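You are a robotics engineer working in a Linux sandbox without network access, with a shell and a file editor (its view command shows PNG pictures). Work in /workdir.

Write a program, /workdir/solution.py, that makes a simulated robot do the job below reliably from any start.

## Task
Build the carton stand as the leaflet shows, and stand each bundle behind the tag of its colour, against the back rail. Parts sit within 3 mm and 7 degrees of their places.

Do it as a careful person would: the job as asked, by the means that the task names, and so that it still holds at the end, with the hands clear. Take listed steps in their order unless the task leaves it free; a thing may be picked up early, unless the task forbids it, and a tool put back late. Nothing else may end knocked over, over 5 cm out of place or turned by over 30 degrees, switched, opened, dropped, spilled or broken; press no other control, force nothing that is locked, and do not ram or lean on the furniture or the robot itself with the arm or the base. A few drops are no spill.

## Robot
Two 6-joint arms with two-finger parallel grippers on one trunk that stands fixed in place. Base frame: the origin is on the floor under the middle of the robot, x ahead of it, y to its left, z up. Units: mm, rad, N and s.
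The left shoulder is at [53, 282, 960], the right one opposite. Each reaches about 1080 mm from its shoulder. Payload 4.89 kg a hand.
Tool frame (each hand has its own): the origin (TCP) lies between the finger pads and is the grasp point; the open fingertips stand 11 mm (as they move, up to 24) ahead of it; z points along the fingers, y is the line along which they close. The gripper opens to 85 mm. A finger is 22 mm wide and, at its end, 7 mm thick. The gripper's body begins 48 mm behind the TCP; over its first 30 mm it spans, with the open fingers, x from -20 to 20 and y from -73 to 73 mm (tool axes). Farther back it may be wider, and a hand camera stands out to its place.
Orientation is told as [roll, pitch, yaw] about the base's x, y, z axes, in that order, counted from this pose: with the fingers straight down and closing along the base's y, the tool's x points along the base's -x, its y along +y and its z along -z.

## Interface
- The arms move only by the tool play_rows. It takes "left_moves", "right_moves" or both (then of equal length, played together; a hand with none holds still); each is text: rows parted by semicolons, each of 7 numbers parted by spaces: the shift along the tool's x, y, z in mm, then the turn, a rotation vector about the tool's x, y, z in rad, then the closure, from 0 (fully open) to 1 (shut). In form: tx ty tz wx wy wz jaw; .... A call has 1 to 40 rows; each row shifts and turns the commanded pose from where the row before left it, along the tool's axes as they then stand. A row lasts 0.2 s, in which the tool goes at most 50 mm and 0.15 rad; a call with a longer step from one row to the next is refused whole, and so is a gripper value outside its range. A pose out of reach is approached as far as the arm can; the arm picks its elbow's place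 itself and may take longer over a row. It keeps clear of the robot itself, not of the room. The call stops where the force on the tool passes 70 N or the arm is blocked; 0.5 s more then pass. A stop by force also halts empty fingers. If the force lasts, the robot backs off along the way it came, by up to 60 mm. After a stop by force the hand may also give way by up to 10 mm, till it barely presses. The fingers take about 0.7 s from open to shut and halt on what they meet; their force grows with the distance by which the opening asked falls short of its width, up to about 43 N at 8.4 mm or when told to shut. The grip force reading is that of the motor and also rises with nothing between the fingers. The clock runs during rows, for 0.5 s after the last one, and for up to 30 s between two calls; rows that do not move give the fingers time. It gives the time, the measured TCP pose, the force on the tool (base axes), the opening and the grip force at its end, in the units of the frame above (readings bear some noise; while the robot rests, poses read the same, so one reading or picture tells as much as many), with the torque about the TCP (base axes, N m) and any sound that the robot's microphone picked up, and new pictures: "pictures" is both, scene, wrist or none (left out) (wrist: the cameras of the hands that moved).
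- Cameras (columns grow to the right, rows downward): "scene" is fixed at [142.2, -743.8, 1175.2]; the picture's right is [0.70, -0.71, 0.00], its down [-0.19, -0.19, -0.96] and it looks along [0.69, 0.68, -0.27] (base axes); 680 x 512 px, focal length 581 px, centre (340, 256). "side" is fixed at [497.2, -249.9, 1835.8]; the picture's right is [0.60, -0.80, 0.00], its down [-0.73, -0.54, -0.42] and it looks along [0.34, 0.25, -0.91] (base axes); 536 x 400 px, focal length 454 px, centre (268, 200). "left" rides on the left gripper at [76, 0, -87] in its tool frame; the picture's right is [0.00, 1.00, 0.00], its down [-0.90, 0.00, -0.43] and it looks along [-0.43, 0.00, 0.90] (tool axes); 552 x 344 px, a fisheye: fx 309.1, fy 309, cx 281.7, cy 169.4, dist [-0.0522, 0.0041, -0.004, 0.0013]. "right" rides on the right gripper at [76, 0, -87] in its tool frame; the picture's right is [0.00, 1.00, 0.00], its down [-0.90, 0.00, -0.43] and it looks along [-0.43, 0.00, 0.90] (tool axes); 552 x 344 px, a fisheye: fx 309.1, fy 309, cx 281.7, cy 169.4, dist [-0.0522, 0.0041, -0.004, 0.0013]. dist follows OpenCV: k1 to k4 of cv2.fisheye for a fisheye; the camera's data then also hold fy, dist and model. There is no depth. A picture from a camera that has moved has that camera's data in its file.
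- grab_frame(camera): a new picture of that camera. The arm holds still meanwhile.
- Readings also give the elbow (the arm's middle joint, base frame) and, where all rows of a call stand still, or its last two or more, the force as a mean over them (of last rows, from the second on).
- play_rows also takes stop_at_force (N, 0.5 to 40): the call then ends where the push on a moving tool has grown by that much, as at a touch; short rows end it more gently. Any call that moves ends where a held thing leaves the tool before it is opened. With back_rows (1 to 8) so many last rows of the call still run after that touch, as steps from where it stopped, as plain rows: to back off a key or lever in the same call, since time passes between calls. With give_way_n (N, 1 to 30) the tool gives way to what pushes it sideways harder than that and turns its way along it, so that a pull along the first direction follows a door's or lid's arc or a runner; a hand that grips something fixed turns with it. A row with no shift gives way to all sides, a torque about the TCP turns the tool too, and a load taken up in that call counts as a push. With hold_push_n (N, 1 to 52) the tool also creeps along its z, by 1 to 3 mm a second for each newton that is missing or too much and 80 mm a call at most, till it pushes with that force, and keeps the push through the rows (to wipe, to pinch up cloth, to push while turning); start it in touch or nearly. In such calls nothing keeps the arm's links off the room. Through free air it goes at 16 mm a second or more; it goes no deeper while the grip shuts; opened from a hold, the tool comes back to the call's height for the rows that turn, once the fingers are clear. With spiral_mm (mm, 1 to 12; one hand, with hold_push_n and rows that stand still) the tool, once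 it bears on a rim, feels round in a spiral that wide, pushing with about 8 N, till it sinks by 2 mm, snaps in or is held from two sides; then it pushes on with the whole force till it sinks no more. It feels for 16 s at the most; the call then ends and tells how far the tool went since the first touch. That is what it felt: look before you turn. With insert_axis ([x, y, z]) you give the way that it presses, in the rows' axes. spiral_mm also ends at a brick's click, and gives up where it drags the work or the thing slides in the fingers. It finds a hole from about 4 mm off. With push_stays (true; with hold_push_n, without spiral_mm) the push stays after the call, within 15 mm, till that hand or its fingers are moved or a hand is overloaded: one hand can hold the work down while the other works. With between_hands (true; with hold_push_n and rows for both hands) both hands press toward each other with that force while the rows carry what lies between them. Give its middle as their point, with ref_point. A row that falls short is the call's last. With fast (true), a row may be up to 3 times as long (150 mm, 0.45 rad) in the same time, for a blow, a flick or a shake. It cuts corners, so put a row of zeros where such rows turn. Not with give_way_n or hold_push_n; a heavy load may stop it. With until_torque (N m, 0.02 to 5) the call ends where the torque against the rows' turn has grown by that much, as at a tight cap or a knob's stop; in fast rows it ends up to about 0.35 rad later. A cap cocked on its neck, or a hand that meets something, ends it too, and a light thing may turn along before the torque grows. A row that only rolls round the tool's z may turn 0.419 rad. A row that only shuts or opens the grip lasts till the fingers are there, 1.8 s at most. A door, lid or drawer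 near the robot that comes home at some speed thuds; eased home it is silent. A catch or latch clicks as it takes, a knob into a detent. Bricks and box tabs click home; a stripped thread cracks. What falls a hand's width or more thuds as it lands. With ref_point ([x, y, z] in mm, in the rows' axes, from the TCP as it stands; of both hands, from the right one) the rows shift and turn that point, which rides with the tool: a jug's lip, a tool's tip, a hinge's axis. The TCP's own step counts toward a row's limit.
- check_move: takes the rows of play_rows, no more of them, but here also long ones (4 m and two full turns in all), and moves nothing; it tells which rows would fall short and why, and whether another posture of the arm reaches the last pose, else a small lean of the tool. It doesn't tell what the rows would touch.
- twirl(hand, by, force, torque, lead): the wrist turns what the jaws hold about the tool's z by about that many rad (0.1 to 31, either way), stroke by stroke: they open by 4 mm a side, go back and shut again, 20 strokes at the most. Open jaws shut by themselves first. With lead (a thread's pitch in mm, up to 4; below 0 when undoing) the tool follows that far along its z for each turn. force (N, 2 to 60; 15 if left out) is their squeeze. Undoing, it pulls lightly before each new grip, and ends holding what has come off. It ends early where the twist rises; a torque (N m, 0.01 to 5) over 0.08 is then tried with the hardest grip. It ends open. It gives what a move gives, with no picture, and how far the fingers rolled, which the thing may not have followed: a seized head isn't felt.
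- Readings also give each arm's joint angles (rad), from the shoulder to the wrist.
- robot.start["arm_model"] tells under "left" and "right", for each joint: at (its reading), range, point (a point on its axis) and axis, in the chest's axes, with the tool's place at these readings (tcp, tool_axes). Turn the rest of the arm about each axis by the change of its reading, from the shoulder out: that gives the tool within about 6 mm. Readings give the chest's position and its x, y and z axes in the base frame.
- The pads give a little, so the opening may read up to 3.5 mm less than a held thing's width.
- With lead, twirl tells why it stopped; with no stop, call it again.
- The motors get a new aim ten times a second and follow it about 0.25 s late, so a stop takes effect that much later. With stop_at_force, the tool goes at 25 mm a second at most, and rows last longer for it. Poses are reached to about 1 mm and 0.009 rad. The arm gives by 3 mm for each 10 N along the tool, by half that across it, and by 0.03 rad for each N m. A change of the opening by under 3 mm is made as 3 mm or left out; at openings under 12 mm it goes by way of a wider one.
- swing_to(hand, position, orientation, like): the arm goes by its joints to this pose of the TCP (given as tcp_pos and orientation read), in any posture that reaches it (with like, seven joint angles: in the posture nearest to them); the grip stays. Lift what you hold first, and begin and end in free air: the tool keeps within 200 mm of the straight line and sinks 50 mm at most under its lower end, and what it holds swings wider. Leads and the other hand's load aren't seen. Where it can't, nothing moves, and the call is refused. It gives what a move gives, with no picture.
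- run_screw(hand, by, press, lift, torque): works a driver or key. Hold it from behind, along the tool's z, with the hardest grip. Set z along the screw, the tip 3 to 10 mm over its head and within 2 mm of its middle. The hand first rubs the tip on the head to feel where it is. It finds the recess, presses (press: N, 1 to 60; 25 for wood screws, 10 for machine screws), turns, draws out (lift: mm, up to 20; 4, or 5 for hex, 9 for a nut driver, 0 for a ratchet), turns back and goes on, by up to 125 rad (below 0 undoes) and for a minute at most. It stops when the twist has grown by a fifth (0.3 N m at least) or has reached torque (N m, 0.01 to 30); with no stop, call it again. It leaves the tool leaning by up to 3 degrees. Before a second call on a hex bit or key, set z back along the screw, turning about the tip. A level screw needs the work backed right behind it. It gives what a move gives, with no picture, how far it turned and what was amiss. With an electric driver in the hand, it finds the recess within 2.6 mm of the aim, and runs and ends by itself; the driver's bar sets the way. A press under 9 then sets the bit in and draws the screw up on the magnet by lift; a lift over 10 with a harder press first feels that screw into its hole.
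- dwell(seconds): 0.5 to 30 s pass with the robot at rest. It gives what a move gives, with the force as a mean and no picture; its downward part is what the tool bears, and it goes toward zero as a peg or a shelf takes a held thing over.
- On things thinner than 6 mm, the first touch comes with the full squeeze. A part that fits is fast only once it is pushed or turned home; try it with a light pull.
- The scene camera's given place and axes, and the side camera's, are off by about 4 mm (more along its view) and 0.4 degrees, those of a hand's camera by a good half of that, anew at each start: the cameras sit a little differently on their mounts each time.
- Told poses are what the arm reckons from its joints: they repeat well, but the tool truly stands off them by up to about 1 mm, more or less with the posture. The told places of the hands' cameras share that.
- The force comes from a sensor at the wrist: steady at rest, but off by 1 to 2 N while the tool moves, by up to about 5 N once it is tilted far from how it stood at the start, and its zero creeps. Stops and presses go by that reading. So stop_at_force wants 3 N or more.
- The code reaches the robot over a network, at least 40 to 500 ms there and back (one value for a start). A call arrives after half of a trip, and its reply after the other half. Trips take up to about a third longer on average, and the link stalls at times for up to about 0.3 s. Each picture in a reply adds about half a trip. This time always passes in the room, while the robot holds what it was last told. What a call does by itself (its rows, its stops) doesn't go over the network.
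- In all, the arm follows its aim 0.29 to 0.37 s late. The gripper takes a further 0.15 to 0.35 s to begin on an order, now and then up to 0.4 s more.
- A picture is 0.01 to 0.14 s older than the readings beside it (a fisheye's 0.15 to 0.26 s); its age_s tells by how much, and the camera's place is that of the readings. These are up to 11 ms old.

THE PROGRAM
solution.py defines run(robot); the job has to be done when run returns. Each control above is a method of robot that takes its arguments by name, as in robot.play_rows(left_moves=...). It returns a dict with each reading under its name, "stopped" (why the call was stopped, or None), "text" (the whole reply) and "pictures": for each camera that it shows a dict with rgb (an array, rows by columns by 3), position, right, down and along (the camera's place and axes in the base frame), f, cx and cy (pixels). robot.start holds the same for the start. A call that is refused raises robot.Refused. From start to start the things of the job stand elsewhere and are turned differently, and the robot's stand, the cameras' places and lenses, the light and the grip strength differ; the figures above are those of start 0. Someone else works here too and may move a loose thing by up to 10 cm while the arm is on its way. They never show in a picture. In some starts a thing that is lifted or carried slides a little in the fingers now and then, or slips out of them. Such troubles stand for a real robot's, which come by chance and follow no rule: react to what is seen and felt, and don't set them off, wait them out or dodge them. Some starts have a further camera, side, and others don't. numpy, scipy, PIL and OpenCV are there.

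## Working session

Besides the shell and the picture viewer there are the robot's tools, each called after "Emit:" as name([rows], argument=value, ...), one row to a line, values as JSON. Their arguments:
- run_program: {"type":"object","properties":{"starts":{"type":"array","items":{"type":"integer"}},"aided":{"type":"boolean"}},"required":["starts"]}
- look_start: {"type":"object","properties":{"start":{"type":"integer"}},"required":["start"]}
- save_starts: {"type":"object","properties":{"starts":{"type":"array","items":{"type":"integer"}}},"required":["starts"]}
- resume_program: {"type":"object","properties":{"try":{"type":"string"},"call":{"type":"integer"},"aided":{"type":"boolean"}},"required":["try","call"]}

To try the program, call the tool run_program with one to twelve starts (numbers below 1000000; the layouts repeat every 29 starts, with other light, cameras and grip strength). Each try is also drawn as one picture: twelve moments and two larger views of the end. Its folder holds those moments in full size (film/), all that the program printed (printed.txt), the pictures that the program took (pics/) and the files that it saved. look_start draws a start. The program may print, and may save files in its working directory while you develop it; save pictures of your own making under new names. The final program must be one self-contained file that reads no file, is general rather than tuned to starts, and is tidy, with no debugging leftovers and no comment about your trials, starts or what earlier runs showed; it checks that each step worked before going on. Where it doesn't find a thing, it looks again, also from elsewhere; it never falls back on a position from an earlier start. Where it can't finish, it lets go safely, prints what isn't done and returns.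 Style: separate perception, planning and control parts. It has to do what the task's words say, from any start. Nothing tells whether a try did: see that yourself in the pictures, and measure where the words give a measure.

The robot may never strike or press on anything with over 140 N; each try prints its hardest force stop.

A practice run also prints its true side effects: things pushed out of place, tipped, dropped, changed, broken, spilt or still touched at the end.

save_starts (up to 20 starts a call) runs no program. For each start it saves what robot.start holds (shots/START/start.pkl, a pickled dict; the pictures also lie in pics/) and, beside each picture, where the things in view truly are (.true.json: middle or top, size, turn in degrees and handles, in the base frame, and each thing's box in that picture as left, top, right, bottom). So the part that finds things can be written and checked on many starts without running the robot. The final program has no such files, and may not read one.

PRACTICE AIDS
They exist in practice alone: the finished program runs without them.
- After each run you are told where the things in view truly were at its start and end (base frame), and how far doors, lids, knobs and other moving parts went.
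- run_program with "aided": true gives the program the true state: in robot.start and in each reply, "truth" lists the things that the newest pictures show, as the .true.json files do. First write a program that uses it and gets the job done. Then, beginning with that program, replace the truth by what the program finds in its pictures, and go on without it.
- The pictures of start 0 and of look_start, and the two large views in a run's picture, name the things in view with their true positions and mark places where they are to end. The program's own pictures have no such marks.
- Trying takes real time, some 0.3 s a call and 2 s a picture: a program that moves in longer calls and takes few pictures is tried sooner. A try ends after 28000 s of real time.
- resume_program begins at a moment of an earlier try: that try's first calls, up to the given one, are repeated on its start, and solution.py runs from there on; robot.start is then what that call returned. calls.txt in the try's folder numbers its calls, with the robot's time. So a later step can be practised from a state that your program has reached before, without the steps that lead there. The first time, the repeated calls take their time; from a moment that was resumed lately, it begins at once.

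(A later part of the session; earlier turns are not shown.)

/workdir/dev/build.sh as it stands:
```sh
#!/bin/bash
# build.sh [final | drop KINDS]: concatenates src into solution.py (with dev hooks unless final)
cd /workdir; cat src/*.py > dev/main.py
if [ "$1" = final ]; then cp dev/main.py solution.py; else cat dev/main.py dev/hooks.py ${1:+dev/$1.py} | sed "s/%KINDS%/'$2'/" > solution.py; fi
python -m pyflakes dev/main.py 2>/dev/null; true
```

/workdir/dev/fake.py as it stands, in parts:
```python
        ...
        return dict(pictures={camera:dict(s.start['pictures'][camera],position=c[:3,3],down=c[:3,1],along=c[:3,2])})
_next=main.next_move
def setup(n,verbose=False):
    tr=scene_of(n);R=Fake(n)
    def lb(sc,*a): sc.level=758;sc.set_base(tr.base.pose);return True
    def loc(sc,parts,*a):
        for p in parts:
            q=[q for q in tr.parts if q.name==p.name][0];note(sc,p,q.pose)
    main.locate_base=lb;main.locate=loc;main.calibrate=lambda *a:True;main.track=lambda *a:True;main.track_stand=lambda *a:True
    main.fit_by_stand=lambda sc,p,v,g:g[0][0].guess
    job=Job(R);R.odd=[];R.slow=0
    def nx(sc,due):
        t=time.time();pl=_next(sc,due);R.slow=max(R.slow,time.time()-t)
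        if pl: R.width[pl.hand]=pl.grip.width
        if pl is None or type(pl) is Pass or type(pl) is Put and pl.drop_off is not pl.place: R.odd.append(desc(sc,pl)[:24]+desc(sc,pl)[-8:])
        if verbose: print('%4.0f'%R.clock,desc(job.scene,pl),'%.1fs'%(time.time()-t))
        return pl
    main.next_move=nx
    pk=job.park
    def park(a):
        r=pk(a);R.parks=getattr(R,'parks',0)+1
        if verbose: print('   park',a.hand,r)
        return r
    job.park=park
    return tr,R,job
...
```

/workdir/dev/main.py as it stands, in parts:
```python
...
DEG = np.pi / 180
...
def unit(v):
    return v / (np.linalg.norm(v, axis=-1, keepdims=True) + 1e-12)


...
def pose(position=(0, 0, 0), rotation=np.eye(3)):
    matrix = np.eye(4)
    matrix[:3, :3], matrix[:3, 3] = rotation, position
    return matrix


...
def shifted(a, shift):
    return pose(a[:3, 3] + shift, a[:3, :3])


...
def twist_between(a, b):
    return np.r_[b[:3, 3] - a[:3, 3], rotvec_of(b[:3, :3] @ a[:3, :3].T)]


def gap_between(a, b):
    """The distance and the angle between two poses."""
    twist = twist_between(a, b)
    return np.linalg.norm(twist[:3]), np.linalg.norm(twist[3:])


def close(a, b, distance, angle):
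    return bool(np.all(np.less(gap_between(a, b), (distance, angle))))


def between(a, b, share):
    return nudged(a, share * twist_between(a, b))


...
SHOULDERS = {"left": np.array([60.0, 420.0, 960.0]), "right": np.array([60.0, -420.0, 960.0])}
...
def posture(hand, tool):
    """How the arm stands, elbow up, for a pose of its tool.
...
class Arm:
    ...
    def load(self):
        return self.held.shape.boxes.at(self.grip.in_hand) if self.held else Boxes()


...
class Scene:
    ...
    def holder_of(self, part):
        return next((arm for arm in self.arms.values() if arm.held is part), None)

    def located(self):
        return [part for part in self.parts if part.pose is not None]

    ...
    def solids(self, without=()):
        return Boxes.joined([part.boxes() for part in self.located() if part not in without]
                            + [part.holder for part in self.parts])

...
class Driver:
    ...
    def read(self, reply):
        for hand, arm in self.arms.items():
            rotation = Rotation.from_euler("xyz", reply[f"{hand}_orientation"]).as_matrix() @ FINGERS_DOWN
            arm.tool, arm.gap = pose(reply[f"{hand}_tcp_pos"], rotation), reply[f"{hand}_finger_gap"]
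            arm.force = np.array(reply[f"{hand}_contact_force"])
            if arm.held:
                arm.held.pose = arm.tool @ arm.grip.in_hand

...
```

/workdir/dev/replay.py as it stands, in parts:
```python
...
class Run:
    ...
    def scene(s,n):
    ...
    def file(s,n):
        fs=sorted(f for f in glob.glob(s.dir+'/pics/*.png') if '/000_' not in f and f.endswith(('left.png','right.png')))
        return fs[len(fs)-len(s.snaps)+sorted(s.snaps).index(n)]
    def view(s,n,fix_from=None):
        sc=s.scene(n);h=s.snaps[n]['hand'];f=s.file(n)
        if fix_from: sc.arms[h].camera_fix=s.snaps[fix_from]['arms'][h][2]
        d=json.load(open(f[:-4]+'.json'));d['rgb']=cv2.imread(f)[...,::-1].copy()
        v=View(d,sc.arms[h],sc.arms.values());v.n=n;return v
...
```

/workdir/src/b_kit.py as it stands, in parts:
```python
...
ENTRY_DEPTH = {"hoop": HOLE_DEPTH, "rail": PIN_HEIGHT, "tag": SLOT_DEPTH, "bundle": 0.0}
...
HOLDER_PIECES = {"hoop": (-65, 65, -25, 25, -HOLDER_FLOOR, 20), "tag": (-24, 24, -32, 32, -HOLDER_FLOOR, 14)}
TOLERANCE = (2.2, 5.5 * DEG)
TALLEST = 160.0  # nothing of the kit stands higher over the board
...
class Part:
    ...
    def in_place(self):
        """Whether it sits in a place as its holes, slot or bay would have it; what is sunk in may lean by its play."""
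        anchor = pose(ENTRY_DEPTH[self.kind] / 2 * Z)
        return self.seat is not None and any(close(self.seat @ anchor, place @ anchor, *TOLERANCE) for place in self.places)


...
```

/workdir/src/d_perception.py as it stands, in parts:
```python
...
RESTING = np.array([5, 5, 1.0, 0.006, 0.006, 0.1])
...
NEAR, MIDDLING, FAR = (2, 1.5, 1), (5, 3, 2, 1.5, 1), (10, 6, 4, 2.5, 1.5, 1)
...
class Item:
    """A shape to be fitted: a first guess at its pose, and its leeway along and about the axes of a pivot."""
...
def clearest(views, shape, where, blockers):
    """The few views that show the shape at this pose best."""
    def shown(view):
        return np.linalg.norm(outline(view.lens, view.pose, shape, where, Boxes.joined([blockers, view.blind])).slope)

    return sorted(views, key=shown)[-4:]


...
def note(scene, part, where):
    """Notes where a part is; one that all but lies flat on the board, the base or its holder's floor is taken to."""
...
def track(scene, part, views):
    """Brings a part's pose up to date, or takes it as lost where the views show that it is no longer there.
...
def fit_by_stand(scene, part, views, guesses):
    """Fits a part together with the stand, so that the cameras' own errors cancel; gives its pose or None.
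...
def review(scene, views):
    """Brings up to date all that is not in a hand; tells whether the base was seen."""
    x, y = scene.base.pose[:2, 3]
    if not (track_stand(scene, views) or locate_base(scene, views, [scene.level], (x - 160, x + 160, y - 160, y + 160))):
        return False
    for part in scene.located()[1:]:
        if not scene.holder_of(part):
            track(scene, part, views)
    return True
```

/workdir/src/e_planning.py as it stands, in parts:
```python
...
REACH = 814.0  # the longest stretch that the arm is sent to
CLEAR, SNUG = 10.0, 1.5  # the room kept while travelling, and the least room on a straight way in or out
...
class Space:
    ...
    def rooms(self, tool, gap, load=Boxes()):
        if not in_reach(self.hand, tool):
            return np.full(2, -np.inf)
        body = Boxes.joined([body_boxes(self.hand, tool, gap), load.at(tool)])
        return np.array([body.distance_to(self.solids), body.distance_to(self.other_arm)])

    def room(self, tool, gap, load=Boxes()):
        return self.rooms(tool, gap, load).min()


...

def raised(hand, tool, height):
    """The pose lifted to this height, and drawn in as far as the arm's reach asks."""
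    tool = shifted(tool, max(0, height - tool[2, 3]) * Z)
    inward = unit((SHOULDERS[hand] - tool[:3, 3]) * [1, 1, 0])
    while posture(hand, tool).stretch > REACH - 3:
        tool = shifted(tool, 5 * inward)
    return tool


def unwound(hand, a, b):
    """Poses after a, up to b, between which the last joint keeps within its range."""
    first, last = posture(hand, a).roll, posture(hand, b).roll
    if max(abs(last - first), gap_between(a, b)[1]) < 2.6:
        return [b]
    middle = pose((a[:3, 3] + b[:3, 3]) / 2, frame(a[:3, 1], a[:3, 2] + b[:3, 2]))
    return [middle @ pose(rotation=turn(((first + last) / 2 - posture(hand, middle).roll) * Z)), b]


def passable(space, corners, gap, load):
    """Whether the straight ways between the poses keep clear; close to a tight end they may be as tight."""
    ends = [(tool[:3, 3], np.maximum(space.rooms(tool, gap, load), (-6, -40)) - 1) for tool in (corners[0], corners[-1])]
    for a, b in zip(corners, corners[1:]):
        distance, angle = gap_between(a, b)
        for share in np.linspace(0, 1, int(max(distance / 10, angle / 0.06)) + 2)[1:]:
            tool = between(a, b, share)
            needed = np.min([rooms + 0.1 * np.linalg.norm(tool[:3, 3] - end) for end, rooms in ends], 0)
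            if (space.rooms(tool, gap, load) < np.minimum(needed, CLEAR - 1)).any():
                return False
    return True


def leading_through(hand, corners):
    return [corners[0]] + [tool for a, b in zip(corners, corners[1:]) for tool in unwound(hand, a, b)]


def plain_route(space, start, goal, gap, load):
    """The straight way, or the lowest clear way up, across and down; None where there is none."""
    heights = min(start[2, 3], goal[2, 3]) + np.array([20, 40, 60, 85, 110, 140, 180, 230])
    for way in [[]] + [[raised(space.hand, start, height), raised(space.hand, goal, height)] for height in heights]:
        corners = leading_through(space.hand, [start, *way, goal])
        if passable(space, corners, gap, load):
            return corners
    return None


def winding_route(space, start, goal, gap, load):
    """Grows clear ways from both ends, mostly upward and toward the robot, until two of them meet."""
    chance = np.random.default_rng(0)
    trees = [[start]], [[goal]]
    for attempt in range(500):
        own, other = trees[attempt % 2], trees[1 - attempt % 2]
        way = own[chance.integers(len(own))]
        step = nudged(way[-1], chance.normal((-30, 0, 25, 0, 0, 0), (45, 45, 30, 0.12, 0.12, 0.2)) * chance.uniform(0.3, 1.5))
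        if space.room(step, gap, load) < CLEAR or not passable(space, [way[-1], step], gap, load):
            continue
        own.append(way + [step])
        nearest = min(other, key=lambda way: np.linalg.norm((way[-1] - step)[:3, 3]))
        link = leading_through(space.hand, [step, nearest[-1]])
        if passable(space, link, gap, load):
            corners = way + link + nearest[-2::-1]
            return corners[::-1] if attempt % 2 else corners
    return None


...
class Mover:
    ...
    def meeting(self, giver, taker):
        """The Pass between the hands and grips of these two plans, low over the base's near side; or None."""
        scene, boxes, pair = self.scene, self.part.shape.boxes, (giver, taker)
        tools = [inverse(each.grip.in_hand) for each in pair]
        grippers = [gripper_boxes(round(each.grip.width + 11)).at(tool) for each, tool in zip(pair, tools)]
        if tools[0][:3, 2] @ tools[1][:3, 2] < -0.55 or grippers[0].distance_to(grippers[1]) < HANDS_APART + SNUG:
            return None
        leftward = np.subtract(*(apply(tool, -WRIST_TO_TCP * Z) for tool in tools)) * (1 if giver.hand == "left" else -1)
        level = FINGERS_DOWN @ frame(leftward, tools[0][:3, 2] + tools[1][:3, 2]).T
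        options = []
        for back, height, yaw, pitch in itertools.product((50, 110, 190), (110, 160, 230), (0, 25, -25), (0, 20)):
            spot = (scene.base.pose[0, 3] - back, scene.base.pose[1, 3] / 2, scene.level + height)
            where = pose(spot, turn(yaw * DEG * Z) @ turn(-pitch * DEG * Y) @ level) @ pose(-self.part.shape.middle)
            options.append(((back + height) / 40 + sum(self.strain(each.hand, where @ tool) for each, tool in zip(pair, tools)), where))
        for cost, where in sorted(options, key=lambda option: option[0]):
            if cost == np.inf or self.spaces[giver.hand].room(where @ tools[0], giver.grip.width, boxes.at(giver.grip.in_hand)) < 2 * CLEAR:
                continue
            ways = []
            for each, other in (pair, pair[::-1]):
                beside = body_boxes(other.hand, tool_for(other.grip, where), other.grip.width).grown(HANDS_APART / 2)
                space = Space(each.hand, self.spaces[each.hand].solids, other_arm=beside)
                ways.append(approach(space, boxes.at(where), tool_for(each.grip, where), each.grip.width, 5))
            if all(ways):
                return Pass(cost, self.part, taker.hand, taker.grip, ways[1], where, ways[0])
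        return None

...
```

```bash
cd /workdir && python - <<'E'
p='src/e_planning.py';s=open(p).read()
old=s[s.index('def raised(hand, tool, height):'):s.index('def unwound')]
new='''def raised(hand, tool, height, axes=(1, 1, 0)):
    """The pose lifted to this height, and drawn in along these axes as far as the arm's reach asks."""
    tool = shifted(tool, max(0, height - tool[2, 3]) * Z)
    inward = unit((SHOULDERS[hand] - tool[:3, 3]) * axes)
    drawn = (shifted(tool, distance * inward) for distance in range(0, 200, 4))
    return next((at for at in drawn if posture(hand, at).stretch < REACH - 3), tool)


'''
s=s.replace(old,new)
s=s.replace("def passable(space, corners, gap, load):","def passable(space, corners, gap, load, clear=CLEAR - 1):")
s=s.replace("np.minimum(needed, CLEAR - 1)).any():","np.minimum(needed, clear)).any():")
old=s[s.index('def plain_route'):s.index('def winding_route')]
new='''def plain_route(space, start, goal, gap, load):
    """The straight way, or the lowest clear way up, across and down, with half the room if need be; or None."""
    ways = [[]]
    for rise, axes in itertools.product(range(20, 240, 15), ((1, 0, 0), (1, 1, 0), (0, 1, 0))):
        way = [raised(space.hand, end, min(start[2, 3], goal[2, 3]) + rise, axes) for end in (start, goal)]
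        ways += [way] if not np.array_equal(way, ways[-1]) else []
    for clear, way in itertools.product((CLEAR - 1, CLEAR / 2), ways):
        corners = leading_through(space.hand, [start, *way, goal])
        if passable(space, corners, gap, load, clear):
            return corners
    return None


'''
s=s.replace(old,new)
s=s.replace('''    """Grows clear ways from both ends, mostly upward and toward the robot, until two of them meet."""
    chance = np.random.default_rng(0)
''','''    """Grows clear ways from both ends, mostly upward and toward the robot, until two meet; a load stays over the bench."""
    chance, front = np.random.default_rng(0), min(start[0, 3], goal[0, 3]) - 70 if len(load.centres) else 0
''')
s=s.replace("        if space.room(step, gap, load) < CLEAR or not","        if step[0, 3] < front or space.room(step, gap, load) < CLEAR or not")
s=s.replace("itertools.product((50, 110, 190), (110, 160, 230), (0, 25, -25), (0, 20))","itertools.product((50, 95, 140), (110, 160, 230), (0, 25, -25), (0, 20))")
# check the coarse samples first, so that a blocked way is turned down quickly
old=s[s.index('    for a, b in zip(corners, corners[1:]):\n        distance, angle = gap_between(a, b)\n        for share'):s.index('def leading_through')]
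new='''    samples = [(a, b, share) for a, b in zip(corners, corners[1:])
               for share in np.linspace(0, 1, int(max(np.divide(gap_between(a, b), (10, 0.06)))) + 2)[1:]]
    for a, b, share in itertools.chain(*(samples[first::6] for first in (0, 3, 1, 4, 2, 5))):
        tool = between(a, b, share)
        needed = np.min([rooms + 0.1 * np.linalg.norm(tool[:3, 3] - end) for end, rooms in ends], 0)
        if (space.rooms(tool, gap, load) < np.minimum(needed, clear)).any():
            return False
    return True


'''
s=s.replace(old,new)
open(p,'w').write(s)

p='src/d_perception.py';s=open(p).read()
old=s[s.index('    for part in scene.located()[1:]:\n        if not scene.holder_of(part):\n            track'):]
new='''    for part in scene.located()[1:]:
        if not scene.holder_of(part):
            track(scene, part, views)
    for bundle in (bundle for bundle in scene.bundles if bundle.seat is not None):
        best = clearest(views, bundle.shape, bundle.pose, scene.solids(without=[bundle]))
        seen = fit_by_stand(scene, bundle, best, [(Item(bundle.shape, bundle.pose, RESTING), MIDDLING)])
        note(scene, bundle, bundle.pose if seen is None else seen)
    return True

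'''
s=s.replace(old,new)
s=s.replace('''    """Brings up to date all that is not in a hand; tells whether the base was seen."""''','''    """Brings up to date all that is not in a hand, the bundles in their bays closely; tells whether the base was seen."""''')
open(p,'w').write(s)
p='src/b_kit.py';s=open(p).read()
s=s.replace("TOLERANCE = (2.2, 5.5 * DEG)",'TOLERANCES = {"hoop": (2.2, 5.5 * DEG), "rail": (2.2, 5.5 * DEG), "tag": (2.2, 5.5 * DEG), "bundle": (1.7, 3 * DEG)}')
s=s.replace('''        anchor = pose(ENTRY_DEPTH[self.kind] / 2 * Z)
        return self.seat is not None and any(close(self.seat @ anchor, place @ anchor, *TOLERANCE) for place in self.places)''','''        anchor, tolerance = pose(ENTRY_DEPTH[self.kind] / 2 * Z), TOLERANCES[self.kind]
        return self.seat is not None and any(close(self.seat @ anchor, place @ anchor, *tolerance) for place in self.places)''')
open(p,'w').write(s)
E
dev/build.sh drop "hoop rail tag bundle"; cd dev; cat > t2.py <<'E'
from replay import *
for name in sys.argv[1:]:
    r=Run(name);ns=sorted(r.snaps)[-6:];sc=r.scene(ns[-1]);review(sc,[r.view(n) for n in ns])
    print(name,[p.name for p in sc.parts[1:] if not p.in_place()],*[(min((twist_between(q,p.seat) for q in p.places),key=lambda t:abs(t[3:]).sum())[:3]).round(1) for p in sc.bundles])
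E
OMP_NUM_THREADS=1 python t2.py 016_start8 016_start10 016_start13 014_start3 014_start6 014_start7 014_start4
sed -i 's/    pk=job.park/    wr=main.winding_route\n    def w2(*a): R.odd.append("wind%d"%len(a[-1].centres));return _wr(*a)\n    main.winding_route=w2\n    pk=job.park/; s/^_next=main.next_move/_next=main.next_move;_wr=main.winding_route/' fake.py
(OMP_NUM_THREADS=1 python fake.py $(seq 0 2 28) > f0.txt & OMP_NUM_THREADS=1 python fake.py $(seq 1 2 27) > f1.txt; wait); cat f0.txt f1.txt | cut -c1-150 | sed 's/PUT  //;s/  */ /g;s/calls.*parks//'
```

```text
016_start8 ['red bundle'] [ 0.1 -0.1  0.5] [-0.7  0.6  0.5] [ 0.9  0.  -0. ] [-2.3 -0.8  0.1]
016_start10 [] [ 0.3 -0.   0.2] [-0.2 -0.7  0.4] [ 0.7 -0.3  0.1] [0.4 0.2 0. ]
016_start13 [] [ 0.4 -0.5  0.5] [ 0.4 -0.3  0.4] [0.6 0.2 0.3] [0.1 0.1 0.4]
014_start3 [] [ 0.5 -0.   0. ] [0.2 0.4 0.3] [ 0.3 -0.8 -0. ] [ 0.6  0.2 -0. ]
014_start6 [] [ 0.8 -0.1  0.2] [-0.3 -0.4  0.4] [ 0.3 -0.2  0.1] [ 0.7 -0.3  0. ]
014_start7 [] [0.4 0.1 0.1] [-0.6  0.1  0.3] [0.6 0.2 0. ] [ 1.1  0.1 -0.1]
014_start4 ['hoop 1'] [-0.2  0.6  0.2] [-1.2  0.4  0.4] [0.7 0.2 0.1] [1.1 0.3 0. ]
0 True sim 623  10 cpu 21 slow 1.4 ['back rail right lean 14']
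2 True sim 620  12 cpu 23 slow 2.4 ['back rail right6 lean 4']
4 True sim 624  12 cpu 19 slow 1.3 ['back rail right lean 12']
6 True sim 603  11 cpu 22 slow 3.1 []
8 True sim 614  9 cpu 17 slow 1.4 ['back rail right lean 10']
10 True sim 596  9 cpu 20 slow 1.7 []
12 True sim 622  10 cpu 22 slow 2.3 ['back rail right6 lean 4']
14 True sim 596  9 cpu 22 slow 1.6 []
16 True sim 631  11 cpu 22 slow 2.7 []
18 True sim 619  10 cpu 23 slow 2.8 []
20 True sim 631  11 cpu 22 slow 3.0 []
22 True sim 625  10 cpu 18 slow 1.4 ['back rail right lean 12']
24 True sim 591  10 cpu 19 slow 1.2 []
26 True sim 607  10 cpu 19 slow 1.5 []
28 True sim 584  8 cpu 18 slow 1.3 ['back rail right lean 12']
1 True sim 621  12 cpu 24 slow 3.5 []
3 True sim 607  11 cpu 22 slow 2.3 []
5 True sim 603  11 cpu 20 slow 1.9 []
7 True sim 594  9 cpu 19 slow 1.7 []
9 True sim 657  13 cpu 26 slow 3.7 []
11 True sim 619  9 cpu 21 slow 2.1 ['back rail right9 lean 8']
13 True sim 677  15 cpu 28 slow 2.1 ['red tag right4 lean 8', 'wind1']
15 True sim 596  9 cpu 22 slow 1.9 []
17 True sim 563  6 cpu 22 slow 1.7 ['back rail left lean 10']
19 True sim 591  9 cpu 22 slow 1.1 []
21 True sim 614  12 cpu 25 slow 3.9 []
23 True sim 560  6 cpu 18 slow 1.5 ['back rail left lean 10']
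25 True sim 603  11 cpu 22 slow 3.2 []
27 True sim 564  6 cpu 18 slow 1.5 ['back rail left lean 10']
```

```bash
cd /workdir && sed -i 's/^TOLERANCES = .*/TOLERANCE = (2.1, 5.5 * DEG)/; s/anchor, tolerance = pose(ENTRY_DEPTH\[self.kind\] \/ 2 \* Z), TOLERANCES\[self.kind\]/anchor = pose(ENTRY_DEPTH[self.kind] \/ 2 * Z)/; s/place @ anchor, \*tolerance)/place @ anchor, *TOLERANCE)/' src/b_kit.py && dev/build.sh drop "hoop rail tag bundle" && cd dev && OMP_NUM_THREADS=1 python fake.py 5 6
```

```text
5 True sim 603 calls 197 pics 93 parks 11 cpu 20 slow 2.0 []
6 True sim 603 calls 197 pics 93 parks 11 cpu 23 slow 3.3 []
```

Emit:
run_program(starts=[16,17,18,19])

```text
start 16: the program ran to its end; ended at 442 s after 200 calls; force stops 0; side effects: none; picture: runs/017_start16/film.png
truly, at the start (base frame, mm): stand base middle [850.0, -180.0, 778.0], turned -89.0 degrees; wire hoop middle [864.0, 180.0, 805.0], turned -89.0 degrees; wire hoop middle [865.0, 135.0, 805.0], turned -89.0 degrees; wire hoop middle [865.0, 90.0, 805.0], turned -89.0 degrees; wire hoop middle [866.0, 45.0, 805.0], turned -89.0 degrees; wire hoop middle [867.0, 0.0, 805.0], turned -89.0 degrees; back rail middle [685.0, -183.0, 772.0], turned -89.0 degrees; green size tag middle [736.0, 55.0, 787.0], turned -89.0 degrees; green-banded bundle middle [844.0, -421.0, 808.0], turned -89.0 degrees; blue size tag middle [734.0, 183.0, 787.0], turned -89.0 degrees; blue-banded bundle middle [846.0, -553.0, 813.0], turned -89.0 degrees; orange size tag middle [737.0, -9.0, 787.0], turned -89.0 degrees; orange-banded bundle middle [843.0, -355.0, 819.0], turned -89.0 degrees; red size tag middle [735.0, 119.0, 787.0], turned -89.0 degrees; red-banded bundle middle [845.0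, -487.0, 826.0], turned -89.0 degrees; tag holder middle [735.0, 87.0, 767.0], turned -89.0 degrees
truly, at the end (base frame, mm): stand base middle [850.0, -180.0, 778.0], turned -89.0 degrees; wire hoop middle [864.0, 180.0, 805.0], turned -89.0 degrees; wire hoop middle [865.0, 135.0, 805.0], turned -89.0 degrees; wire hoop middle [865.0, 90.0, 805.0], turned -89.0 degrees; wire hoop middle [866.0, 45.0, 805.0], turned -89.0 degrees; wire hoop middle [888.0, -340.0, 800.0], turned 89.0 degrees; back rail middle [685.0, -183.0, 772.0], turned -89.0 degrees; green size tag middle [736.0, 55.0, 787.0], turned -89.0 degrees; green-banded bundle middle [844.0, -421.0, 808.0], turned -89.0 degrees; blue size tag middle [734.0, 183.0, 787.0], turned -89.0 degrees; blue-banded bundle middle [846.0, -553.0, 813.0], turned -89.0 degrees; orange size tag middle [737.0, -9.0, 787.0], turned -89.0 degrees; orange-banded bundle middle [843.0, -360.0, 819.0], turned -92.0 degrees; red size tag middle [735.0, 119.0, 787.0], turned -89.0 degrees; red-banded bundle middle [845.0, -487.0, 826.0], turned -89.0 degrees
[ 44] DROP hoop 5 at [ 876. -275.  802.] gap 0.0
Looking again: the hoop 5 slipped out of the right hand.
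[ 86] FOUND hoop 5 [ 886. -338.  803.] up [ 0.  0. -1.]
[ 86] PICK hoop 5        right cost 18.7 site [-45.   0.  56.] w 6 skim tilt 60 roll  -61 str 751 room 3.6 open 17 at [ 842. -310.  796.] cpu 2.9
Looking again: the fingers did not get hold of the hoop 5.
[107] FOUND hoop 5 [ 885. -337.  803.] up [-0.  0. -1.]
[107] PICK hoop 5        right cost 18.7 site [-45.   0.  40.] w 6 skim tilt 60 roll  -62 str 747 room 4.9 open 24 at [ 841. -311.  812.] cpu 3.3
Looking again: the fingers did not get hold of the hoop 5.
[128] FOUND hoop 5 [ 885. -337.  803.] up [-0.  0. -1.]
[128] PICK hoop 5        right cost 18.7 site [-45.   0.  56.] w 6 skim tilt 50 roll  -71 str 730 room 4.7 open 24 at [ 840. -312.  798.] cpu 3.6
Looking again: the fingers did not get hold of the hoop 5.
[149] FOUND hoop 5 [ 885. -338.  803.] up [-0.  0. -1.]
[149] PICK hoop 5        right cost 20.2 site [45.  0. 56.] w 6 skim tilt 40 roll  -79 str 801 room 5.1 open 24 at [ 930. -315.  800.] cpu 3.7
Looking again: the fingers did not get hold of the hoop 5.
[170] FOUND hoop 5 [ 887. -338.  803.] up [ 0.  0. -1.]
[170] PICK hoop 5        right cost 20.9 site [-45.   0.  20.] w 6 skim tilt 60 roll  -63 str 747 room 3.6 open 24 at [ 842. -312.  832.] cpu 3.9
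Looking again: the fingers did not get hold of the hoop 5.
[191] FOUND hoop 5 [ 887. -338.  803.] up [-0.  0. -1.]
[191] PICK hoop 5        right cost 20.0 site [-45.   0.  40.] w 6 skim tilt 50 roll  -70 str 735 room 4.2 open 24 at [ 842. -312.  814.] cpu 4.2
Looking again: the fingers did not get hold of the hoop 5.
Not done: hoop 1, hoop 2, hoop 3, hoop 4, hoop 5, back rail, green tag, blue tag, orange tag, red tag, green bundle, blue bundle, orange bundle, red bundle.
[200] END cpu 54 clock 442

start 17: the program ran to its end; ended at 742 s after 365 calls; force stops 0; side effects: none; picture: runs/017_start17/film.png
truly, at the start (base frame, mm): stand base middle [885.0, -20.0, 778.0], turned -90.0 degrees; wire hoop middle [905.0, 340.0, 805.0], turned -90.0 degrees; wire hoop middle [905.0, 295.0, 805.0], turned -90.0 degrees; wire hoop middle [905.0, 250.0, 805.0], turned -90.0 degrees; wire hoop middle [905.0, 205.0, 805.0], turned -90.0 degrees; wire hoop middle [905.0, 160.0, 805.0], turned -90.0 degrees; back rail middle [720.0, -20.0, 772.0], turned -90.0 degrees; green size tag middle [775.0, 217.0, 787.0], turned -90.0 degrees; green-banded bundle middle [875.0, -261.0, 808.0], turned -90.0 degrees; blue size tag middle [775.0, 345.0, 787.0], turned -90.0 degrees; blue-banded bundle middle [875.0, -393.0, 813.0], turned -90.0 degrees; orange size tag middle [775.0, 153.0, 787.0], turned -90.0 degrees; orange-banded bundle middle [875.0, -195.0, 819.0], turned -90.0 degrees; red size tag middle [775.0, 281.0, 787.0], turned -90.0 degrees; red-banded bundle middle [875.0, -327.0, 826.0], turned -90.0 degrees; tag holder middle [775.0, 249.0, 767.0], turned -90.0 degrees
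truly, at the end (base frame, mm): stand base middle [885.0, -20.0, 778.0], turned -90.0 degrees; wire hoop middle [911.0, 34.0, 803.0], turned -90.0 degrees; wire hoop middle [910.0, -19.0, 803.0], turned -90.0 degrees; wire hoop middle [910.0, -74.0, 803.0], turned -90.0 degrees; wire hoop middle [910.0, -123.0, 803.0], turned -90.0 degrees; wire hoop middle [910.0, 86.0, 803.0], turned 90.0 degrees; back rail middle [997.0, -20.0, 794.0], turned -90.0 degrees; green size tag middle [779.0, 57.0, 785.0], turned -90.0 degrees; green-banded bundle middle [875.0, -261.0, 808.0], turned -90.0 degrees; blue size tag middle [779.0, 7.0, 785.0], turned -90.0 degrees; blue-banded bundle middle [875.0, -393.0, 813.0], turned -90.0 degrees; orange size tag middle [780.0, 94.0, 783.0], turned -91.0 degrees; orange-banded bundle middle [875.0, -195.0, 819.0], turned -90.0 degrees; red size tag middle [780.0, -98.0, 785.0], turned -90.0 degrees; red-banded bundle middle [875.0, -327.0, 826.0], turned -90.0 degrees
[ 43] DROP hoop 5 at [908. -10. 800.] gap 0.0
Looking again: the hoop 5 slipped out of the left hand.
[ 65] FOUND hoop 5 [909. -35. 782.] up [ 0. -1. -0.]
[ 65] PICK hoop 5        right cost 41.3 site [-45.   0.  40.] w 6 skim tilt 40 roll  102 str 801 room 1.7 open 24 at [953. -44. 806.] cpu 0.3
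[ 71] PUT  hoop 5        right cost 16.7 site [-45.   0.  40.] w 6 skim tilt 50 roll  -73 str 749 room -0.3 open 24 lean 0 cpu 0.0
[159] DROP back rail at [720. -20. 854.] gap 0.0
Looking again: the back rail slipped out of the left hand.
[181] FOUND back rail [721. -16. 771.] up [-0.  0.  1.]
[239] DROP orange tag at [776.  68. 827.] gap 0.0
Looking again: the orange tag slipped out of the left hand.
[260] FOUND orange tag [779.  94. 782.] up [ 1.  0. -0.]
[277] NONE cpu 2.5
Looking again: no hand can take the orange tag to its place.
[291] FOUND orange tag [779.  94. 782.] up [ 1.  0. -0.]
[291] NONE cpu 2.5
Looking again: no hand can take the orange tag to its place.
[303] FOUND orange tag [779.  94. 782.] up [ 1.  0. -0.]
[303] NONE cpu 2.3
Looking again: no hand can take the orange tag to its place.
[315] FOUND orange tag [779.  94. 782.] up [ 1.  0. -0.]
[315] NONE cpu 2.3
Looking again: no hand can take the orange tag to its place.
[327] FOUND orange tag [779.  95. 782.] up [ 1.  0. -0.]
[327] NONE cpu 2.2
Looking again: no hand can take the orange tag to its place.
[339] FOUND orange tag [779.  95. 782.] up [ 1.  0. -0.]
[339] NONE cpu 2.3
Looking again: no hand can take the orange tag to its place.
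[351] FOUND orange tag [779.  95. 782.] up [ 1.  0. -0.]
[351] NONE cpu 2.4
Looking again: no hand can take the orange tag to its place.
[363] FOUND orange tag [779.  95. 782.] up [ 1.  0. -0.]
[363] NONE cpu 2.4
Looking again: no hand can take the orange tag to its place.
Not done: orange tag, green bundle, blue bundle, orange bundle, red bundle.
[365] END cpu 73 clock 742

start 18: the program ran to its end; ended at 1699 s after 608 calls; force stops 0; side effects: none; picture: runs/017_start18/film.png
truly, at the start (base frame, mm): stand base middle [842.0, -181.0, 778.0], turned -91.0 degrees; wire hoop middle [868.0, 178.0, 805.0], turned -91.0 degrees; wire hoop middle [867.0, 133.0, 805.0], turned -91.0 degrees; wire hoop middle [867.0, 88.0, 805.0], turned -91.0 degrees; wire hoop middle [866.0, 43.0, 805.0], turned -91.0 degrees; wire hoop middle [865.0, -2.0, 805.0], turned -91.0 degrees; back rail middle [677.0, -178.0, 772.0], turned -91.0 degrees; green size tag middle [736.0, 58.0, 787.0], turned -91.0 degrees; green-banded bundle middle [827.0, -422.0, 808.0], turned -91.0 degrees; blue size tag middle [738.0, 186.0, 787.0], turned -91.0 degrees; blue-banded bundle middle [825.0, -554.0, 813.0], turned -91.0 degrees; orange size tag middle [735.0, -6.0, 787.0], turned -91.0 degrees; orange-banded bundle middle [829.0, -356.0, 819.0], turned -91.0 degrees; red size tag middle [737.0, 122.0, 787.0], turned -91.0 degrees; red-banded bundle middle [826.0, -488.0, 826.0], turned -91.0 degrees; tag holder middle [737.0, 90.0, 767.0], turned -91.0 degrees
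truly, at the end (base frame, mm): stand base middle [842.0, -181.0, 778.0], turned -91.0 degrees; wire hoop middle [868.0, -75.0, 803.0], turned 89.0 degrees; wire hoop middle [868.0, -131.0, 803.0], turned -91.0 degrees; wire hoop middle [866.0, -179.0, 803.0], turned -91.0 degrees; wire hoop middle [866.0, -232.0, 803.0], turned -91.0 degrees; wire hoop middle [865.0, -284.0, 803.0], turned -91.0 degrees; back rail middle [930.0, -183.0, 789.0], turned -91.0 degrees; green size tag middle [736.0, 58.0, 787.0], turned -91.0 degrees; green-banded bundle middle [827.0, -422.0, 808.0], turned -91.0 degrees; blue size tag middle [738.0, 186.0, 787.0], turned -91.0 degrees; blue-banded bundle middle [825.0, -554.0, 813.0], turned -91.0 degrees; orange size tag middle [735.0, -6.0, 787.0], turned -91.0 degrees; orange-banded bundle middle [829.0, -356.0, 819.0], turned -91.0 degrees; red size tag middle [737.0, 122.0, 787.0], turned -91.0 degrees; red-banded bundle middle [826.0, -488.0, 826.0], turned -91.0 degrees
[127] DROP hoop 1 at [869.   7. 802.] gap 0.0
Looking again: the hoop 1 slipped out of the left hand.
[149] FOUND hoop 1 [869. -42. 789.] up [ 0.    0.99 -0.13]
[149] PICK hoop 1        right cost 12.0 site [-45.   0.  40.] w 6 skim tilt  8 roll  -74 str 733 room 6.7 open 24 at [824. -41. 812.] cpu 2.6
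[155] PASS hoop 1        left  cost  7.9 site [ 0.  0. 83.] w 6 tilt 45 roll  -45 str 652 room 9.2 open 24 at [792. -52. 955.] cpu 1.0
[185] DROP back rail at [ 913. -184.  874.] gap 0.0
Looking again: the back rail slipped out of the right hand.
Looking again: not found: back rail.
Looking again: not found: back rail.
Looking again: not found: back rail.
Looking again: not found: back rail.
Looking again: not found: back rail.
Looking again: not found: back rail.
Looking again: not found: back rail.
Not done: back rail, green tag, blue tag, orange tag, red tag, green bundle, blue bundle, orange bundle, red bundle.
[608] END cpu 488 clock 1698

start 19: the program ran to its end; ended at 1732 s after 584 calls; force stops 0; side effects: none; picture: runs/017_start19/film.png
truly, at the start (base frame, mm): stand base middle [835.0, -20.0, 778.0], turned -90.0 degrees; wire hoop middle [855.0, 340.0, 805.0], turned -90.0 degrees; wire hoop middle [855.0, 295.0, 805.0], turned -90.0 degrees; wire hoop middle [855.0, 250.0, 805.0], turned -90.0 degrees; wire hoop middle [855.0, 205.0, 805.0], turned -90.0 degrees; wire hoop middle [855.0, 160.0, 805.0], turned -90.0 degrees; back rail middle [670.0, -20.0, 772.0], turned -90.0 degrees; green size tag middle [725.0, 217.0, 787.0], turned -90.0 degrees; green-banded bundle middle [825.0, -261.0, 808.0], turned -90.0 degrees; blue size tag middle [725.0, 345.0, 787.0], turned -90.0 degrees; blue-banded bundle middle [818.0, -412.0, 813.0], turned -68.0 degrees; orange size tag middle [725.0, 153.0, 787.0], turned -90.0 degrees; orange-banded bundle middle [825.0, -195.0, 819.0], turned -90.0 degrees; red size tag middle [725.0, 281.0, 787.0], turned -90.0 degrees; red-banded bundle middle [825.0, -327.0, 826.0],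 turned -90.0 degrees; tag holder middle [725.0, 249.0, 767.0], turned -90.0 degrees
truly, at the end (base frame, mm): stand base middle [835.0, -20.0, 778.0], turned -90.0 degrees; wire hoop middle [861.0, 84.0, 803.0], turned -90.0 degrees; wire hoop middle [860.0, 32.0, 803.0], turned -90.0 degrees; wire hoop middle [861.0, -19.0, 803.0], turned -90.0 degrees; wire hoop middle [860.0, -73.0, 803.0], turned -90.0 degrees; wire hoop middle [859.0, -125.0, 803.0], turned -90.0 degrees; back rail middle [859.0, -21.0, 854.0], turned -98.0 degrees; green size tag middle [725.0, 217.0, 787.0], turned -90.0 degrees; green-banded bundle middle [825.0, -261.0, 808.0], turned -90.0 degrees; blue size tag middle [725.0, 345.0, 787.0], turned -90.0 degrees; blue-banded bundle middle [818.0, -412.0, 813.0], turned -68.0 degrees; orange size tag middle [725.0, 153.0, 787.0], turned -90.0 degrees; orange-banded bundle middle [825.0, -195.0, 819.0], turned -90.0 degrees; red size tag middle [725.0, 281.0, 787.0], turned -90.0 degrees; red-banded bundle middle [825.0, -327.0, 826.0], turned -90.0 degrees; tag holder middle [725.0, 249.0, 767.0], turned -90.0 degrees
[111] DROP hoop 4 at [857. 254. 802.] gap 0.0
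Looking again: the hoop 4 slipped out of the left hand.
[133] FOUND hoop 4 [857. 220. 791.] up [-0. -1.  0.]
[133] PICK hoop 4        left  cost 22.7 site [45.  0. 56.] w 6 skim tilt 40 roll   68 str 735 room 6.6 open 24 at [812. 199. 815.] cpu 0.2
[140] PUT  hoop 4        left  cost  5.2 site [45.  0. 56.] w 6 skim tilt 50 roll   91 str 655 room 6.1 open 24 lean 0 cpu 0.0
[160] DROP back rail at [849. -20. 874.] gap 0.0
Looking again: the back rail slipped out of the left hand.
Looking again: not found: hoop 3, hoop 5, back rail.
Looking again: not found: hoop 5, back rail.
Looking again: not found: hoop 5, back rail.
Looking again: not found: hoop 3, hoop 5, back rail.
Looking again: not found: hoop 1, hoop 3, hoop 5, back rail.
Looking again: not found: hoop 5, back rail.
Looking again: not found: hoop 3, hoop 5, back rail.
Not done: hoop 3, hoop 5, back rail, green tag, blue tag, orange tag, red tag, green bundle, blue bundle, orange bundle, red bundle.
[584] END cpu 1066 clock 1732
```

```bash
cd /workdir/dev; cat dbg2.py; OMP_NUM_THREADS=1 python - <<'E'
from replay import *
a=Run('017_start18');b=Run('017_start19')
na=[n for n in sorted(a.snaps) if n>185][:10];nb=[n for n in sorted(b.snaps) if n>160][:10];print(na,nb)
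ims=[cv2.imread(a.file(n)) for n in (na[0],na[3],na[6],na[7],na[8],na[9])]+[cv2.imread(b.file(n)) for n in (nb[0],nb[6],nb[7])]
cv2.imwrite('a.png',np.vstack([np.hstack(ims[i:i+3]) for i in (0,3,6)]))
E
```

```text
from replay import *
r=Run(sys.argv[1]);ns=[n for n in sorted(r.snaps) if n>=int(sys.argv[2])][:int(sys.argv[3])]
sc=r.scene(ns[-1]);views=[r.view(n) for n in ns];p=sc.missing()[0]
spot=np.array(sys.argv[4:7],float) if len(sys.argv)>4 else p.lost_at
_t=main.tinted_cells;K={}
def tc(v,t,c,o):
    K['t']=_t(v,t,c,o);return K['t']
main.tinted_cells=tc
t=time.time();gs=search_fallen(views,p.shape,spot,sc.level,sc.solids());print(time.time()-t,K['t'].sum())
for g in gs:
    x=fit_part(sc,p,views,g,((FREE,FAR),));print(P6(g),apply(g,p.shape.middle),'->',P6(x.pose),'%.2f'%x.support,x.count)
T=K['t'];ims=[cv2.resize((np.clip(T.sum(a)*60,0,255)).astype('u1'),None,fx=4,fy=4,interpolation=0) for a in (2,0,1)]
ims=[cv2.cvtColor(i if k==0 else i.T[::-1].copy(),cv2.COLOR_GRAY2BGR) for k,i in enumerate(ims)]
ims+=[cv2.cvtColor((v.likeness(p.shape.tint)*255).astype('u1'),cv2.COLOR_GRAY2BGR) for v in views[:3]];tile(ims,3)
[188, 190, 192, 194, 196, 198, 200, 202, 204, 206] [163, 165, 167, 169, 171, 173, 175, 177, 179, 181]
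```

View /workdir/dev/a.png

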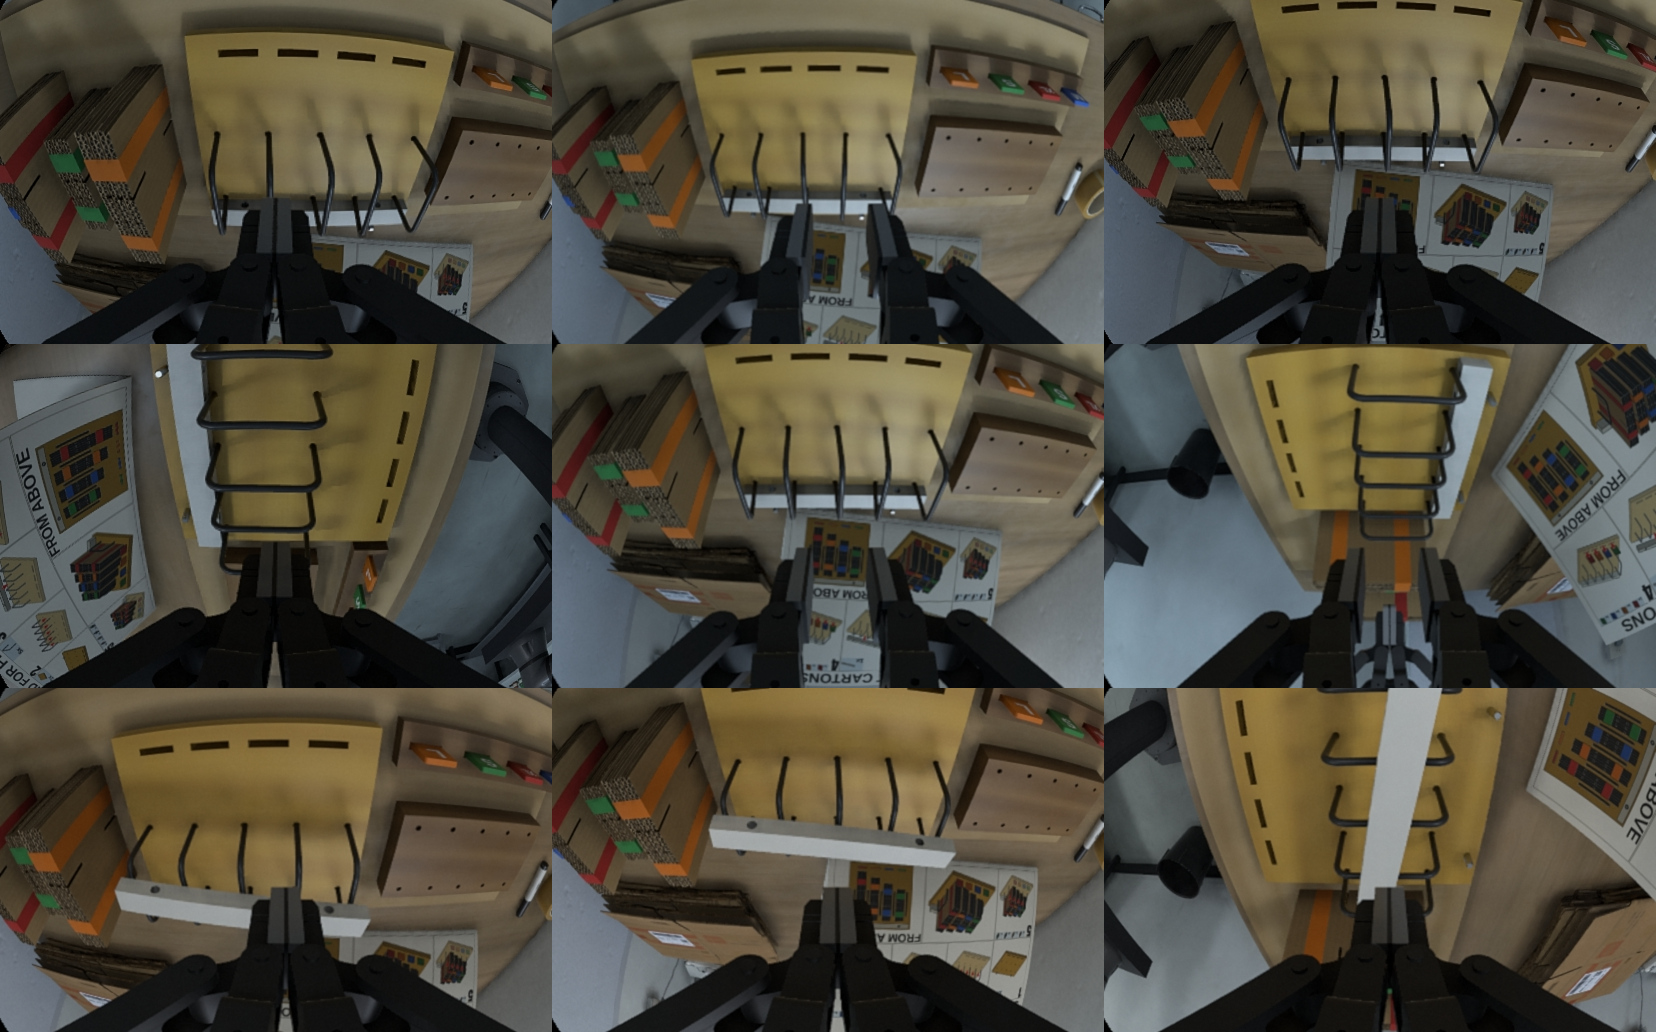

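```bash
cd /workdir/dev && OMP_NUM_THREADS=1 python dbg2.py 017_start18 188 10; OMP_NUM_THREADS=1 python dbg2.py 017_start19 163 10
```

```text
8.256099224090576 77036
[ 914.16 -139.77  818.26   86.46   33.16 -146.1 ] [ 902.71 -145.15  824.26] -> [ 917.71 -141.4   813.24   82.51   25.43 -150.42] 0.33 210
[970.95   6.01 836.75  34.48 121.76 -51.2 ] [977.26  -4.51 830.  ] -> [969.47   3.31 835.3   34.62 123.92 -52.76] 0.13 191
[ 873.5  -171.16  848.41 -152.37  -10.03  -64.71] [ 883.18 -167.36  839.03] -> [ 877.27 -173.02  846.04 -151.84  -11.75  -62.36] 0.23 326
[1039.84 -216.67  907.27   50.3   -94.24  -58.79] [1026.4  -213.6   904.84] -> [1042.7  -215.05  907.5    50.59  -96.18  -58.86] 0.14 301
[990.79  15.03 821.63  12.89 128.05  -9.15] [1001.43   12.34  812.93] -> [991.94  12.78 820.81  14.55 143.11  -5.03] 0.35 366
[990.35   8.32 814.09   4.91 119.98   1.43] [1002.47    8.07  807.08] -> [990.78   6.48 813.08   7.1  117.68   0.39] 0.18 293
[ 987.95 -177.99  780.08  -59.94   26.74  140.49] [ 979.62 -171.54  789.29] -> [ 988.97 -178.66  780.24  -63.9    25.75  139.07] 0.10 333
[1081.71 -116.23  891.72   11.43   14.57  -88.29] [1082.23 -120.22  905.12] -> [1081.37 -116.18  891.53    9.88   12.74  -86.98] 0.13 290
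4.95395302772522 11014
[801.45  33.   794.95  21.39   8.84  93.59] [815.66  27.78 835.19] -> [800.81  32.51 795.07  20.31   9.65  92.67] 0.21 406
[ 862.48  -15.98  822.43  -10.73  -79.49 -123.18] [854.65  21.56 841.89] -> [ 864.29  -12.1   821.64  -11.48  -77.01 -123.6 ] 0.16 358
[864.1  -34.   803.88 -60.12   1.81  22.09] [857.36   2.52 825.56] -> [863.97 -36.41 802.02 -62.51   3.28  20.47] 0.12 353
[ 841.11   50.88  820.98 -110.2    -2.32  -18.73] [850.01  90.44 806.66] -> [ 841.87   48.13  819.14 -106.8    -4.13  -18.07] 0.12 411
[816.71  61.56 831.88  74.8  -58.56  64.76] [819.26  18.65 833.13] -> [817.33  64.22 832.95  75.47 -59.53  62.57] 0.31 353
[838.81  -7.76 858.83 -88.58  74.95  -7.7 ] [866.79  18.96 840.06] -> [842.82  -1.63 858.42 -89.9   75.52  -5.45] 0.21 366
[927.14  27.45 780.44 -30.12 -39.65  77.7 ] [896.39  25.3  810.43] -> [922.26  23.83 775.24 -28.85 -33.69  75.74] 0.13 249
[870.92  60.26 844.95  94.65  26.53 -44.16] [860.8   18.63 841.25] -> [871.36  62.46 846.1   95.47  26.91 -42.46] 0.16 344
```

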